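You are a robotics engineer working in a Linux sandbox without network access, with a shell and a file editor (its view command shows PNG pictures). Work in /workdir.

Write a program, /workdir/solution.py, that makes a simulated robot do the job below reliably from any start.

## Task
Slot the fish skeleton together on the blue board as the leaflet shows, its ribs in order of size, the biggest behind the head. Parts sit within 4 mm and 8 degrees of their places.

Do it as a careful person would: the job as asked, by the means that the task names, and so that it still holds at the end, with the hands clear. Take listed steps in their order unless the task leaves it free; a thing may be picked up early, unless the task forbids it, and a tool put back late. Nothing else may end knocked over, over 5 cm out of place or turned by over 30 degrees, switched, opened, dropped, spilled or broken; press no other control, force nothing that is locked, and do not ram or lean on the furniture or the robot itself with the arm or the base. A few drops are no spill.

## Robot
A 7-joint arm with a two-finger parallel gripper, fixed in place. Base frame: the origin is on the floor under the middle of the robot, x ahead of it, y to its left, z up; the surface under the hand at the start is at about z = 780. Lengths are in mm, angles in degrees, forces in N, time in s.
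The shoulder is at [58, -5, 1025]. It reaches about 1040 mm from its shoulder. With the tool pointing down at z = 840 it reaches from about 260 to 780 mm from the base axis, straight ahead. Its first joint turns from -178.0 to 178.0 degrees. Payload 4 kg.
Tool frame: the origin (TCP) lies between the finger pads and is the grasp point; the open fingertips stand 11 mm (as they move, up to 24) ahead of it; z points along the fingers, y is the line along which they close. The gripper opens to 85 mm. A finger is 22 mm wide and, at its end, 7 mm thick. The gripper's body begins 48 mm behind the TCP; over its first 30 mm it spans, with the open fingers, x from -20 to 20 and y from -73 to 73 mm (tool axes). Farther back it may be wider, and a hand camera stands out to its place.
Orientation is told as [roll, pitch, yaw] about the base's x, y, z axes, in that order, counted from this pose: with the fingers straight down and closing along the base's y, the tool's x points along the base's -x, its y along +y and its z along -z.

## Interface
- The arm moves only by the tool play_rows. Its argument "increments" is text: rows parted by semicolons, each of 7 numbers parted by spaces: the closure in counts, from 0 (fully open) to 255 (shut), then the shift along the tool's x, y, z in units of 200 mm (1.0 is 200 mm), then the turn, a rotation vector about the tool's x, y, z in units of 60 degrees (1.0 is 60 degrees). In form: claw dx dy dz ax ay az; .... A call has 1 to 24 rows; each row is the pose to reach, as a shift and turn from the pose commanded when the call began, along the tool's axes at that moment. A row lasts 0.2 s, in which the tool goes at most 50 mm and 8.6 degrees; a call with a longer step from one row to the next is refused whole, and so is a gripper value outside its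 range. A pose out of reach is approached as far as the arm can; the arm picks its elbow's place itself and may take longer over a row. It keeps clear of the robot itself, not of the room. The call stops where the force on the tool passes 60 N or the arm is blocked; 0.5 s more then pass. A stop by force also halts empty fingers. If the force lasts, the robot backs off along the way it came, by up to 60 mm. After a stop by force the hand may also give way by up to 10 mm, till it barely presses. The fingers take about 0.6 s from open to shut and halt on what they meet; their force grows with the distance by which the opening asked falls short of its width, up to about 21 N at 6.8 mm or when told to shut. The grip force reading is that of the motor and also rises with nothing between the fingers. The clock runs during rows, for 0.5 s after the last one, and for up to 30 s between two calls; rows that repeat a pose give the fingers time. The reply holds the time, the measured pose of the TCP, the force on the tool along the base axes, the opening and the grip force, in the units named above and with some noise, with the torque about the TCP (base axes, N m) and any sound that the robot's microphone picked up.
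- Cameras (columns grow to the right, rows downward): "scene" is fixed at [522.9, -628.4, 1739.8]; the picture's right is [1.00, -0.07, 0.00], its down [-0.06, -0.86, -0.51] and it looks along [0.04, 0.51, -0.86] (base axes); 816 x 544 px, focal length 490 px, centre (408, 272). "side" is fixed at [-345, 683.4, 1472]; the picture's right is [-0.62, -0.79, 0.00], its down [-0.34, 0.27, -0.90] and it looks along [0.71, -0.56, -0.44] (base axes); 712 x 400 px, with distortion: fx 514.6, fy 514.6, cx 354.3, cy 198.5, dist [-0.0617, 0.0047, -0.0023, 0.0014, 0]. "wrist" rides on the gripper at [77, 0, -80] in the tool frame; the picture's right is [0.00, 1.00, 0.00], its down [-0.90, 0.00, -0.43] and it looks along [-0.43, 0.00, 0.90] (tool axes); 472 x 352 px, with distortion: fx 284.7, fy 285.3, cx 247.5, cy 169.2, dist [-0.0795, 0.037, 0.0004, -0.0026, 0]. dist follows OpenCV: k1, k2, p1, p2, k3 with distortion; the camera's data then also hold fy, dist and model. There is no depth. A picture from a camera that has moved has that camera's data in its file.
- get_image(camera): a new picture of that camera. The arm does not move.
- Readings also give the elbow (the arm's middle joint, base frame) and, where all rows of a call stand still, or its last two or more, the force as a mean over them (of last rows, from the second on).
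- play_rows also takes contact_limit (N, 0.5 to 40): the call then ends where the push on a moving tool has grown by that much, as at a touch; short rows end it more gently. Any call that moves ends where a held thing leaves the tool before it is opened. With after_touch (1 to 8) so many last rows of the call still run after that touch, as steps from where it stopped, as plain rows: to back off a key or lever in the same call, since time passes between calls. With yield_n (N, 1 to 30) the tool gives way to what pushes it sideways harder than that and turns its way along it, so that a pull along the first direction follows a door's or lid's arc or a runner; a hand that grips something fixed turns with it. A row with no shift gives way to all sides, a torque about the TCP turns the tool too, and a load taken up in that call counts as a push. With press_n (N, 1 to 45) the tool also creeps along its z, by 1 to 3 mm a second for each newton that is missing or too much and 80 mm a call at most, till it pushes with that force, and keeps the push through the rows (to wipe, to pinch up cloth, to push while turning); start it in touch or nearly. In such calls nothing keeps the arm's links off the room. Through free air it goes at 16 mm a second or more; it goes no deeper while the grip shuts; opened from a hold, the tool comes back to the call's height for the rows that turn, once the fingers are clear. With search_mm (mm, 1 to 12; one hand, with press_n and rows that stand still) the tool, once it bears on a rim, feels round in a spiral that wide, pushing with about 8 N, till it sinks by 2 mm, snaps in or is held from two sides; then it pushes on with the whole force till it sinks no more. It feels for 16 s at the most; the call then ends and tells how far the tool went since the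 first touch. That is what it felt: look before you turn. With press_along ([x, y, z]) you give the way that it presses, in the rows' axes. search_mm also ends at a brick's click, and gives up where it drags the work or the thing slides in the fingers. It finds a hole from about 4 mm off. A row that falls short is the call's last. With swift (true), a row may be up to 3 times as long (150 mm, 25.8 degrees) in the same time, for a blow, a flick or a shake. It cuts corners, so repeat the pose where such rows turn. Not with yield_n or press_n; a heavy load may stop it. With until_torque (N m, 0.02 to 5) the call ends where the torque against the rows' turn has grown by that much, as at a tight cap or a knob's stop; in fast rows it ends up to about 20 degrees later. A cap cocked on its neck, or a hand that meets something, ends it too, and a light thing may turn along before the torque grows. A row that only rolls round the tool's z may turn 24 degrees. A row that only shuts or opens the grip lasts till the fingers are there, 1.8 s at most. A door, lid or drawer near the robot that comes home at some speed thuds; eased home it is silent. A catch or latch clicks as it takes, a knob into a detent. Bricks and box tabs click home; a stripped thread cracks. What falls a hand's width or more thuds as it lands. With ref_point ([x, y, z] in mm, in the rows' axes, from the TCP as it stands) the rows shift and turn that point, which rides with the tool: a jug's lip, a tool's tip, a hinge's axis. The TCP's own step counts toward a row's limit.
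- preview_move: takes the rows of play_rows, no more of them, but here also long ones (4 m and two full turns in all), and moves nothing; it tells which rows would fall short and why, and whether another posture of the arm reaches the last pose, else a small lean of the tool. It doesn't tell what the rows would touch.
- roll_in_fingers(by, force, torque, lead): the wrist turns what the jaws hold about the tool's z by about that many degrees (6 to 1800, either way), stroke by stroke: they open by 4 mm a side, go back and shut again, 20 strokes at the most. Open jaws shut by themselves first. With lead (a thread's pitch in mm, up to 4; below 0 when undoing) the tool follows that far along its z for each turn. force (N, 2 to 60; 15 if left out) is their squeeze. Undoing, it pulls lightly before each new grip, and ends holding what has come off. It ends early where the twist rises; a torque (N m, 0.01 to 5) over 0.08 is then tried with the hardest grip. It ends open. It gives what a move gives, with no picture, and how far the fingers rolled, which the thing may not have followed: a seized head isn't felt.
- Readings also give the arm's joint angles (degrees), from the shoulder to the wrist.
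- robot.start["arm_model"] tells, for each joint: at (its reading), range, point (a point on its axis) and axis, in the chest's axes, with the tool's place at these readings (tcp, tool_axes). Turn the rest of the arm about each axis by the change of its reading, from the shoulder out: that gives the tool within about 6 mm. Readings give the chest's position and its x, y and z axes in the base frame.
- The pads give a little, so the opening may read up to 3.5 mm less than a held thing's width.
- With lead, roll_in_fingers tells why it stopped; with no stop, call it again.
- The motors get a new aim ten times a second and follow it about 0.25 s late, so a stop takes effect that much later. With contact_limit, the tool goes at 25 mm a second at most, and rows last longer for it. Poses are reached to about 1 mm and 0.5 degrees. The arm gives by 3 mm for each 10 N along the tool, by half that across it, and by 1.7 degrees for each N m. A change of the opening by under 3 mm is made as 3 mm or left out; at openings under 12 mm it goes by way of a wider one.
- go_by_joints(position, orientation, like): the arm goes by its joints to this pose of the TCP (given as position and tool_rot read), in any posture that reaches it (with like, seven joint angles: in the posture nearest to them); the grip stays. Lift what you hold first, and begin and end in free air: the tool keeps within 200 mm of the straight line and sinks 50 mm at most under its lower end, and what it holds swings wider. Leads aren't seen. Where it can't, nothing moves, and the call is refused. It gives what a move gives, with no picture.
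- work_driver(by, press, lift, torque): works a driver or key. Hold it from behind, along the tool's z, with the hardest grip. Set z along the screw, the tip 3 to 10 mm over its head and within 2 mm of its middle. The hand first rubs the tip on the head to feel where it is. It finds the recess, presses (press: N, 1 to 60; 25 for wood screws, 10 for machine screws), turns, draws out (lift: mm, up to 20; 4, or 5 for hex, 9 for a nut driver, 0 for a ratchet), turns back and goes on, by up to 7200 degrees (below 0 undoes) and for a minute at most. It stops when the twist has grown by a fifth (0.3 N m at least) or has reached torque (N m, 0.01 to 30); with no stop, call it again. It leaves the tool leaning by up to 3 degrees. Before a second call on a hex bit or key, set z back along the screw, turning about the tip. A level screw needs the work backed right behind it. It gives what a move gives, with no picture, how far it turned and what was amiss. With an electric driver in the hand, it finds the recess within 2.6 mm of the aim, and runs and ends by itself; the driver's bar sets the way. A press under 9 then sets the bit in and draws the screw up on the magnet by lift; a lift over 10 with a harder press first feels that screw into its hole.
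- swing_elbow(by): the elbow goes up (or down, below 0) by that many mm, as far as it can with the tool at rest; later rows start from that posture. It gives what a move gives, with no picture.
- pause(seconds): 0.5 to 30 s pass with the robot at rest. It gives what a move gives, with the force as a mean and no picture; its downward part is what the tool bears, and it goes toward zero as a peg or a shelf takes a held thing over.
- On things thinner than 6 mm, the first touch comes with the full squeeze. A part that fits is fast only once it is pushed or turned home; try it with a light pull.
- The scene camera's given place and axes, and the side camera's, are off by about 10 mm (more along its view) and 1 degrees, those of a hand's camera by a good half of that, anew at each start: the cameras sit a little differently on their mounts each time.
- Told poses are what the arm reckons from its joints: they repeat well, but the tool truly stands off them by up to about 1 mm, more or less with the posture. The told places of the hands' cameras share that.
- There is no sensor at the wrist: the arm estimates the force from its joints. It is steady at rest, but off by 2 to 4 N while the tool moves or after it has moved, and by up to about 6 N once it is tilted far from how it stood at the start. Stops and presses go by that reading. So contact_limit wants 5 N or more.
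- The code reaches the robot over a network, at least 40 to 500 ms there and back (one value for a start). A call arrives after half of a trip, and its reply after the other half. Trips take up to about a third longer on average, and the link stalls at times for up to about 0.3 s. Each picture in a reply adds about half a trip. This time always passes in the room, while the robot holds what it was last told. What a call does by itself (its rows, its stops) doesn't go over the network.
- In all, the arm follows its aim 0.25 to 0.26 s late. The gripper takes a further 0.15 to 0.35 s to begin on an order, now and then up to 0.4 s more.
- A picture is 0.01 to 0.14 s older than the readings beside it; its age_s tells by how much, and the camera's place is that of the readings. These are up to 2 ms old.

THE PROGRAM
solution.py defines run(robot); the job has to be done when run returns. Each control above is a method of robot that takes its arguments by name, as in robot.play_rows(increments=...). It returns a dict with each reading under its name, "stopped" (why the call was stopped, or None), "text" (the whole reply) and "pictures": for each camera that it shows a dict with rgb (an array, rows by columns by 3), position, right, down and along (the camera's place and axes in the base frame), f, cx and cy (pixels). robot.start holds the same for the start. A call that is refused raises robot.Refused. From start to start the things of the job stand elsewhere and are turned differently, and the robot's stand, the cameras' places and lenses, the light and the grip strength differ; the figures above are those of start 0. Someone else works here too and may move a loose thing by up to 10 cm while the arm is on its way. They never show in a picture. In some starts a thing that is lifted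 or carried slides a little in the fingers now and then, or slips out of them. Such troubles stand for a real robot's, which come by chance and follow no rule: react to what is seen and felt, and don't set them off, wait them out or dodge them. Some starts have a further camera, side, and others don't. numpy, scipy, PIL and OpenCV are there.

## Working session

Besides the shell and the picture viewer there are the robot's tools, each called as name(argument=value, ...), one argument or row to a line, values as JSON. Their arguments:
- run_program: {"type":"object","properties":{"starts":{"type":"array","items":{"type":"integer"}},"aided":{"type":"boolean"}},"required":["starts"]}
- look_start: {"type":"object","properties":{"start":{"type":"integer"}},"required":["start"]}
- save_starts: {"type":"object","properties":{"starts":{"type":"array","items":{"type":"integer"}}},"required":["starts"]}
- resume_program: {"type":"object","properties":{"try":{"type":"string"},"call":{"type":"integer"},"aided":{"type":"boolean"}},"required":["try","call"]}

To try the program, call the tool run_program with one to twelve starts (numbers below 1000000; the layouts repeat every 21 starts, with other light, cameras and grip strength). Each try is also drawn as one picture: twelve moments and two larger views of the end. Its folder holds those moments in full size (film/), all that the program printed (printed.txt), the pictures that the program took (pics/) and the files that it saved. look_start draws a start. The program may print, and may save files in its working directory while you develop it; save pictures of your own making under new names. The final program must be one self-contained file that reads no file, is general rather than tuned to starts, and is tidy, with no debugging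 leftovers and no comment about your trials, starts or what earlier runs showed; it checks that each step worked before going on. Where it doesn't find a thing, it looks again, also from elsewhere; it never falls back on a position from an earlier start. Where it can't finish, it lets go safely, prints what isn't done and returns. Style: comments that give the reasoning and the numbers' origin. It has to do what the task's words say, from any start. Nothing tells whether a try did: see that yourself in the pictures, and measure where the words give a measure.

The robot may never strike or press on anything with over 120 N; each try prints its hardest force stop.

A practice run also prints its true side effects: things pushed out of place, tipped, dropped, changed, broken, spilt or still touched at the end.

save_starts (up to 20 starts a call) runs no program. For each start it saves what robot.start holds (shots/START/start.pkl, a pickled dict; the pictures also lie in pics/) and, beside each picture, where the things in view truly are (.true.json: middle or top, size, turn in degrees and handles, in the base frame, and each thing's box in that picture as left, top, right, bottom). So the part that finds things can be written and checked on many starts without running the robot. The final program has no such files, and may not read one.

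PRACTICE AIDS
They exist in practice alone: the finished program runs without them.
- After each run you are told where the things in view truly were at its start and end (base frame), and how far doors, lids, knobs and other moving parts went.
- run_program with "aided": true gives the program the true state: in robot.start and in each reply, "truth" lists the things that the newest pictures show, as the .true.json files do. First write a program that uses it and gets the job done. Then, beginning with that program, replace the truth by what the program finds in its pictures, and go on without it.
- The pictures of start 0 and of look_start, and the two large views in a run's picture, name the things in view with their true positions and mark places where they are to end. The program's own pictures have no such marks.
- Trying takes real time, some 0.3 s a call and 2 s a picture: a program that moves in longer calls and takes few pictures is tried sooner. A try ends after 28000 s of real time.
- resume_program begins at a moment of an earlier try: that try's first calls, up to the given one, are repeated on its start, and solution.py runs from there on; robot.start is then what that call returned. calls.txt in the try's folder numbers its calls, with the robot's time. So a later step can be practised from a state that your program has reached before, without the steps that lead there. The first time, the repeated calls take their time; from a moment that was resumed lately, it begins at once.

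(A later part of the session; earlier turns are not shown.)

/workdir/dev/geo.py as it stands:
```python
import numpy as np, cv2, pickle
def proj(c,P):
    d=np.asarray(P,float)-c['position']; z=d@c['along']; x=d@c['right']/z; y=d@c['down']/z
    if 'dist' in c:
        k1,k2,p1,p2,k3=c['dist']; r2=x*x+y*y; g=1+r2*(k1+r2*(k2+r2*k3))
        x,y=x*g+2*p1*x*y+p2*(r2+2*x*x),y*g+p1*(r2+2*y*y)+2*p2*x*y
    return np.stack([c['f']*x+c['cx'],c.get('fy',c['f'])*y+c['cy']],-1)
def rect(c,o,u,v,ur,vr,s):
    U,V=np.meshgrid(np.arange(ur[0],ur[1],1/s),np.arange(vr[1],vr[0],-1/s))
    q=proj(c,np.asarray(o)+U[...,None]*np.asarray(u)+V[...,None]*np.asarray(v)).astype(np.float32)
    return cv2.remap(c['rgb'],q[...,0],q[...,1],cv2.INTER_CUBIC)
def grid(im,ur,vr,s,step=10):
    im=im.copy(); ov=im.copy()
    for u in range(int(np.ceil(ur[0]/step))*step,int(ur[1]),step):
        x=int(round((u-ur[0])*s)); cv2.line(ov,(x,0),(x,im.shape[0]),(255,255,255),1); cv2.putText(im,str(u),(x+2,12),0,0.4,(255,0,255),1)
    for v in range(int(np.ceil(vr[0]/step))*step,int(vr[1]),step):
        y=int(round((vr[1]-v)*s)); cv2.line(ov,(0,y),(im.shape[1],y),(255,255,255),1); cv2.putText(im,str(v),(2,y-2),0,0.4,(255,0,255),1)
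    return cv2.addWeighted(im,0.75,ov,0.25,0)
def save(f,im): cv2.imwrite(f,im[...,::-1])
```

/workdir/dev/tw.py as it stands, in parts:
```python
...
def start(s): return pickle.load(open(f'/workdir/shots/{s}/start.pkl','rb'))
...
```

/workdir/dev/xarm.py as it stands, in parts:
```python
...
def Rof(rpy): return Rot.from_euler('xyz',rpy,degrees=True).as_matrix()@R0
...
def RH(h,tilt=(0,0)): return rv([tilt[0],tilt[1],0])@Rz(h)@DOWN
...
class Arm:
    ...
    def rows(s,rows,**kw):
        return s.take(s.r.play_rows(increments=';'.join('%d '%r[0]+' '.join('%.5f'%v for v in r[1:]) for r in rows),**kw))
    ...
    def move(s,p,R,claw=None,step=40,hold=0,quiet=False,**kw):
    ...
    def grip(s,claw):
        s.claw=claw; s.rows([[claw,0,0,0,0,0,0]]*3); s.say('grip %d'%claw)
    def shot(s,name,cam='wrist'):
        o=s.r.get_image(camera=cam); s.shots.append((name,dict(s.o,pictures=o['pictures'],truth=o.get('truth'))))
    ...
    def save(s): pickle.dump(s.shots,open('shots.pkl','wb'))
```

View /workdir/pics/a.png

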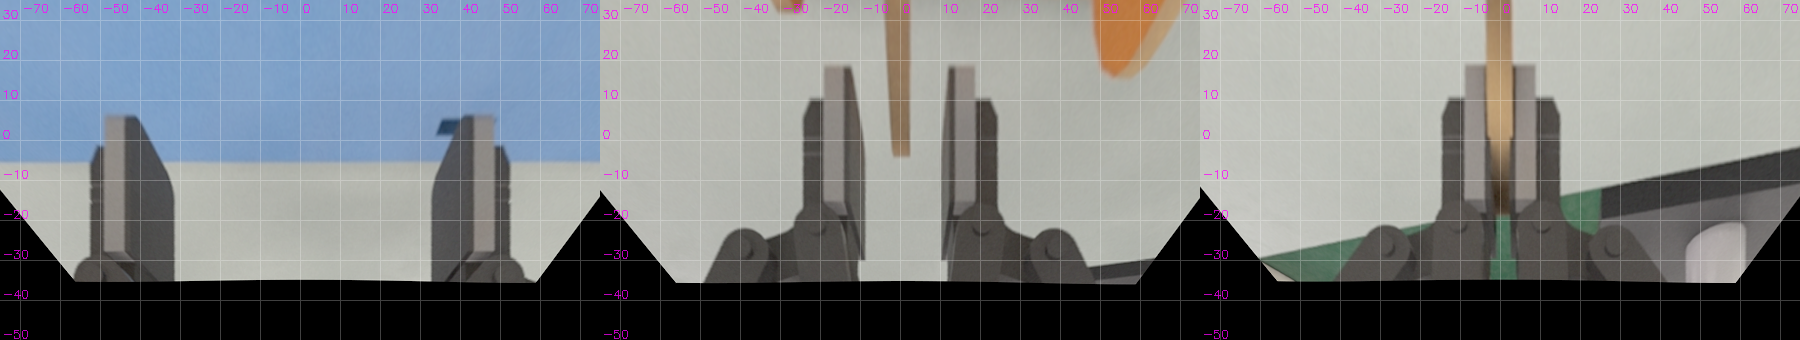

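```bash
cd /workdir; cat > solution.py <<'E'
import sys; sys.path.insert(0,'/workdir/dev')
from xarm import *
def run(robot):
    a=Arm(robot)
    sc=robot.start['pictures']['scene']
    a.move([520,250,1200],RH(0),quiet=True)
    z=-sc['right'] if sc['right'][0]<0 else sc['right']; y=sc['along']
    R=np.c_[np.cross(y,z),y,z]
    if R[2,0]<0: R=np.c_[-R[:,0],-R[:,1],z]
    p=sc['position']+sc['along']*450+z*70
    a.move(p,R,hold=3,claw=205); a.shot('side','scene')
    for k in range(2): a.rows([[205,0,0,0,0,0,(i+1)*7.5/60*(1 if a.o['joint angles'][6]<0 else -1) if k==0 else (i+1)*7.5/60*sg] for i in range(6)]+[]) if False else None
    sg=-1 if a.o['joint angles'][6]<0 else 1
    a.rows([[205,0,0,0,0,0,sg*(i+1)*7.5/60] for i in range(12)]); a.grip(205); a.shot('face205','scene')
    a.grip(160); a.shot('face160','scene')
    a.save()
E
```

```text
(no output)
```

run_program(
  starts=[3],
  aided=true,
)

```text
start 3: the program ran to its end; ended at 19 s after 9 calls; force stops 0; side effects: none; picture: runs/009_start3/film.png
truly, at the start (base frame, mm): fish backbone middle [811.0, 29.0, 838.0], turned -96.0 degrees; fish rib middle [602.0, 350.0, 833.0], turned -103.0 degrees; fish rib middle [593.0, 313.0, 855.0], turned -103.0 degrees; fish rib middle [584.0, 276.0, 819.0], turned -103.0 degrees; fish rib middle [575.0, 239.0, 842.0], turned -103.0 degrees; fish rib middle [567.0, 202.0, 828.0], turned -103.0 degrees; forked prop middle [675.0, 301.0, 829.0], turned -103.0 degrees; plywood seaweed middle [655.0, 218.0, 821.0], turned -103.0 degrees; fish rib middle [599.0, -324.0, 846.0], turned -106.0 degrees; fish rib middle [589.0, -360.0, 823.0], turned -106.0 degrees; fish rib middle [578.0, -397.0, 851.0], turned -106.0 degrees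; fish rib middle [568.0, -433.0, 837.0], turned -106.0 degrees; forked prop middle [675.0, -357.0, 829.0], turned -106.0 degrees; plywood seaweed middle [652.0, -439.0, 821.0], turned -106.0 degrees; slotted block middle [615.0, 269.0, 789.0], turned -103.0 degrees; blue display board middle [632.0, -50.0, 789.0], turned -90.0 degrees
truly, at the end (base frame, mm): fish backbone middle [811.0, 29.0, 838.0], turned -96.0 degrees; fish rib middle [602.0, 350.0, 833.0], turned -103.0 degrees; fish rib middle [593.0, 313.0, 855.0], turned -103.0 degrees; fish rib middle [584.0, 276.0, 819.0], turned -103.0 degrees; fish rib middle [575.0, 239.0, 842.0], turned -103.0 degrees; fish rib middle [567.0, 202.0, 828.0], turned -103.0 degrees; forked prop middle [675.0, 301.0, 829.0], turned -103.0 degrees; plywood seaweed middle [655.0, 218.0, 821.0], turned -103.0 degrees; fish rib middle [599.0, -324.0, 846.0], turned -106.0 degrees; fish rib middle [589.0, -360.0, 823.0], turned -106.0 degrees; fish rib middle [578.0, -397.0, 851.0], turned -106.0 degrees; fish rib middle [568.0, -433.0, 837.0], turned -106.0 degrees; forked prop middle [675.0, -357.0, 829.0], turned -106.0 degrees; plywood seaweed middle [652.0, -439.0, 821.0], turned -106.0 degrees
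move [ 564.1  329.4 1232.2] 13.1 [563.8, 329.2, 1233.1] [-90.1, 38.1, 113.1] F [2.4, -3.3, -1.0] w 16.9 0.1  ['mean force:[2.18, -3.71, -1.07]']
grip 205 17.4 [564.0, 329.0, 1233.1] [90.0, 51.8, -66.9] F [1.9, -0.6, -1.5] w 16.9 0.0  ['mean force:[1.91, -0.65, -1.47]']
grip 160 19.1 [564.0, 329.0, 1233.1] [90.0, 51.8, -66.9] F [1.9, -0.6, -1.4] w 32.0 0.1  ['mean force:[1.92, -0.65, -1.46]']
```

```bash
cd /workdir; python3 - <<'E'
import sys; sys.path.insert(0,'dev')
from geo import *
from xarm import Rof
S=dict(pickle.load(open('runs/009_start3/shots.pkl','rb')))
ims=[]
for n,ax in (('side',0),('face205',1),('face160',1)):
    o=S[n]; c=o['pictures']['scene']; R=Rof(o['tool_rot']); p=np.array(o['position']); print(o['width'])
    ur=(-110,130) if ax==0 else (-90,90)
    im=rect(c,p,R[:,ax],-R[:,2],ur,(-30,230),2.8); im=((im/255.)**0.7*255).astype(np.uint8)
    ims.append(grid(im,ur,(-30,230),2.8,20))
save('pics/a.png',np.hstack(ims))
E
```

```text
16.9
16.9
32.0
```

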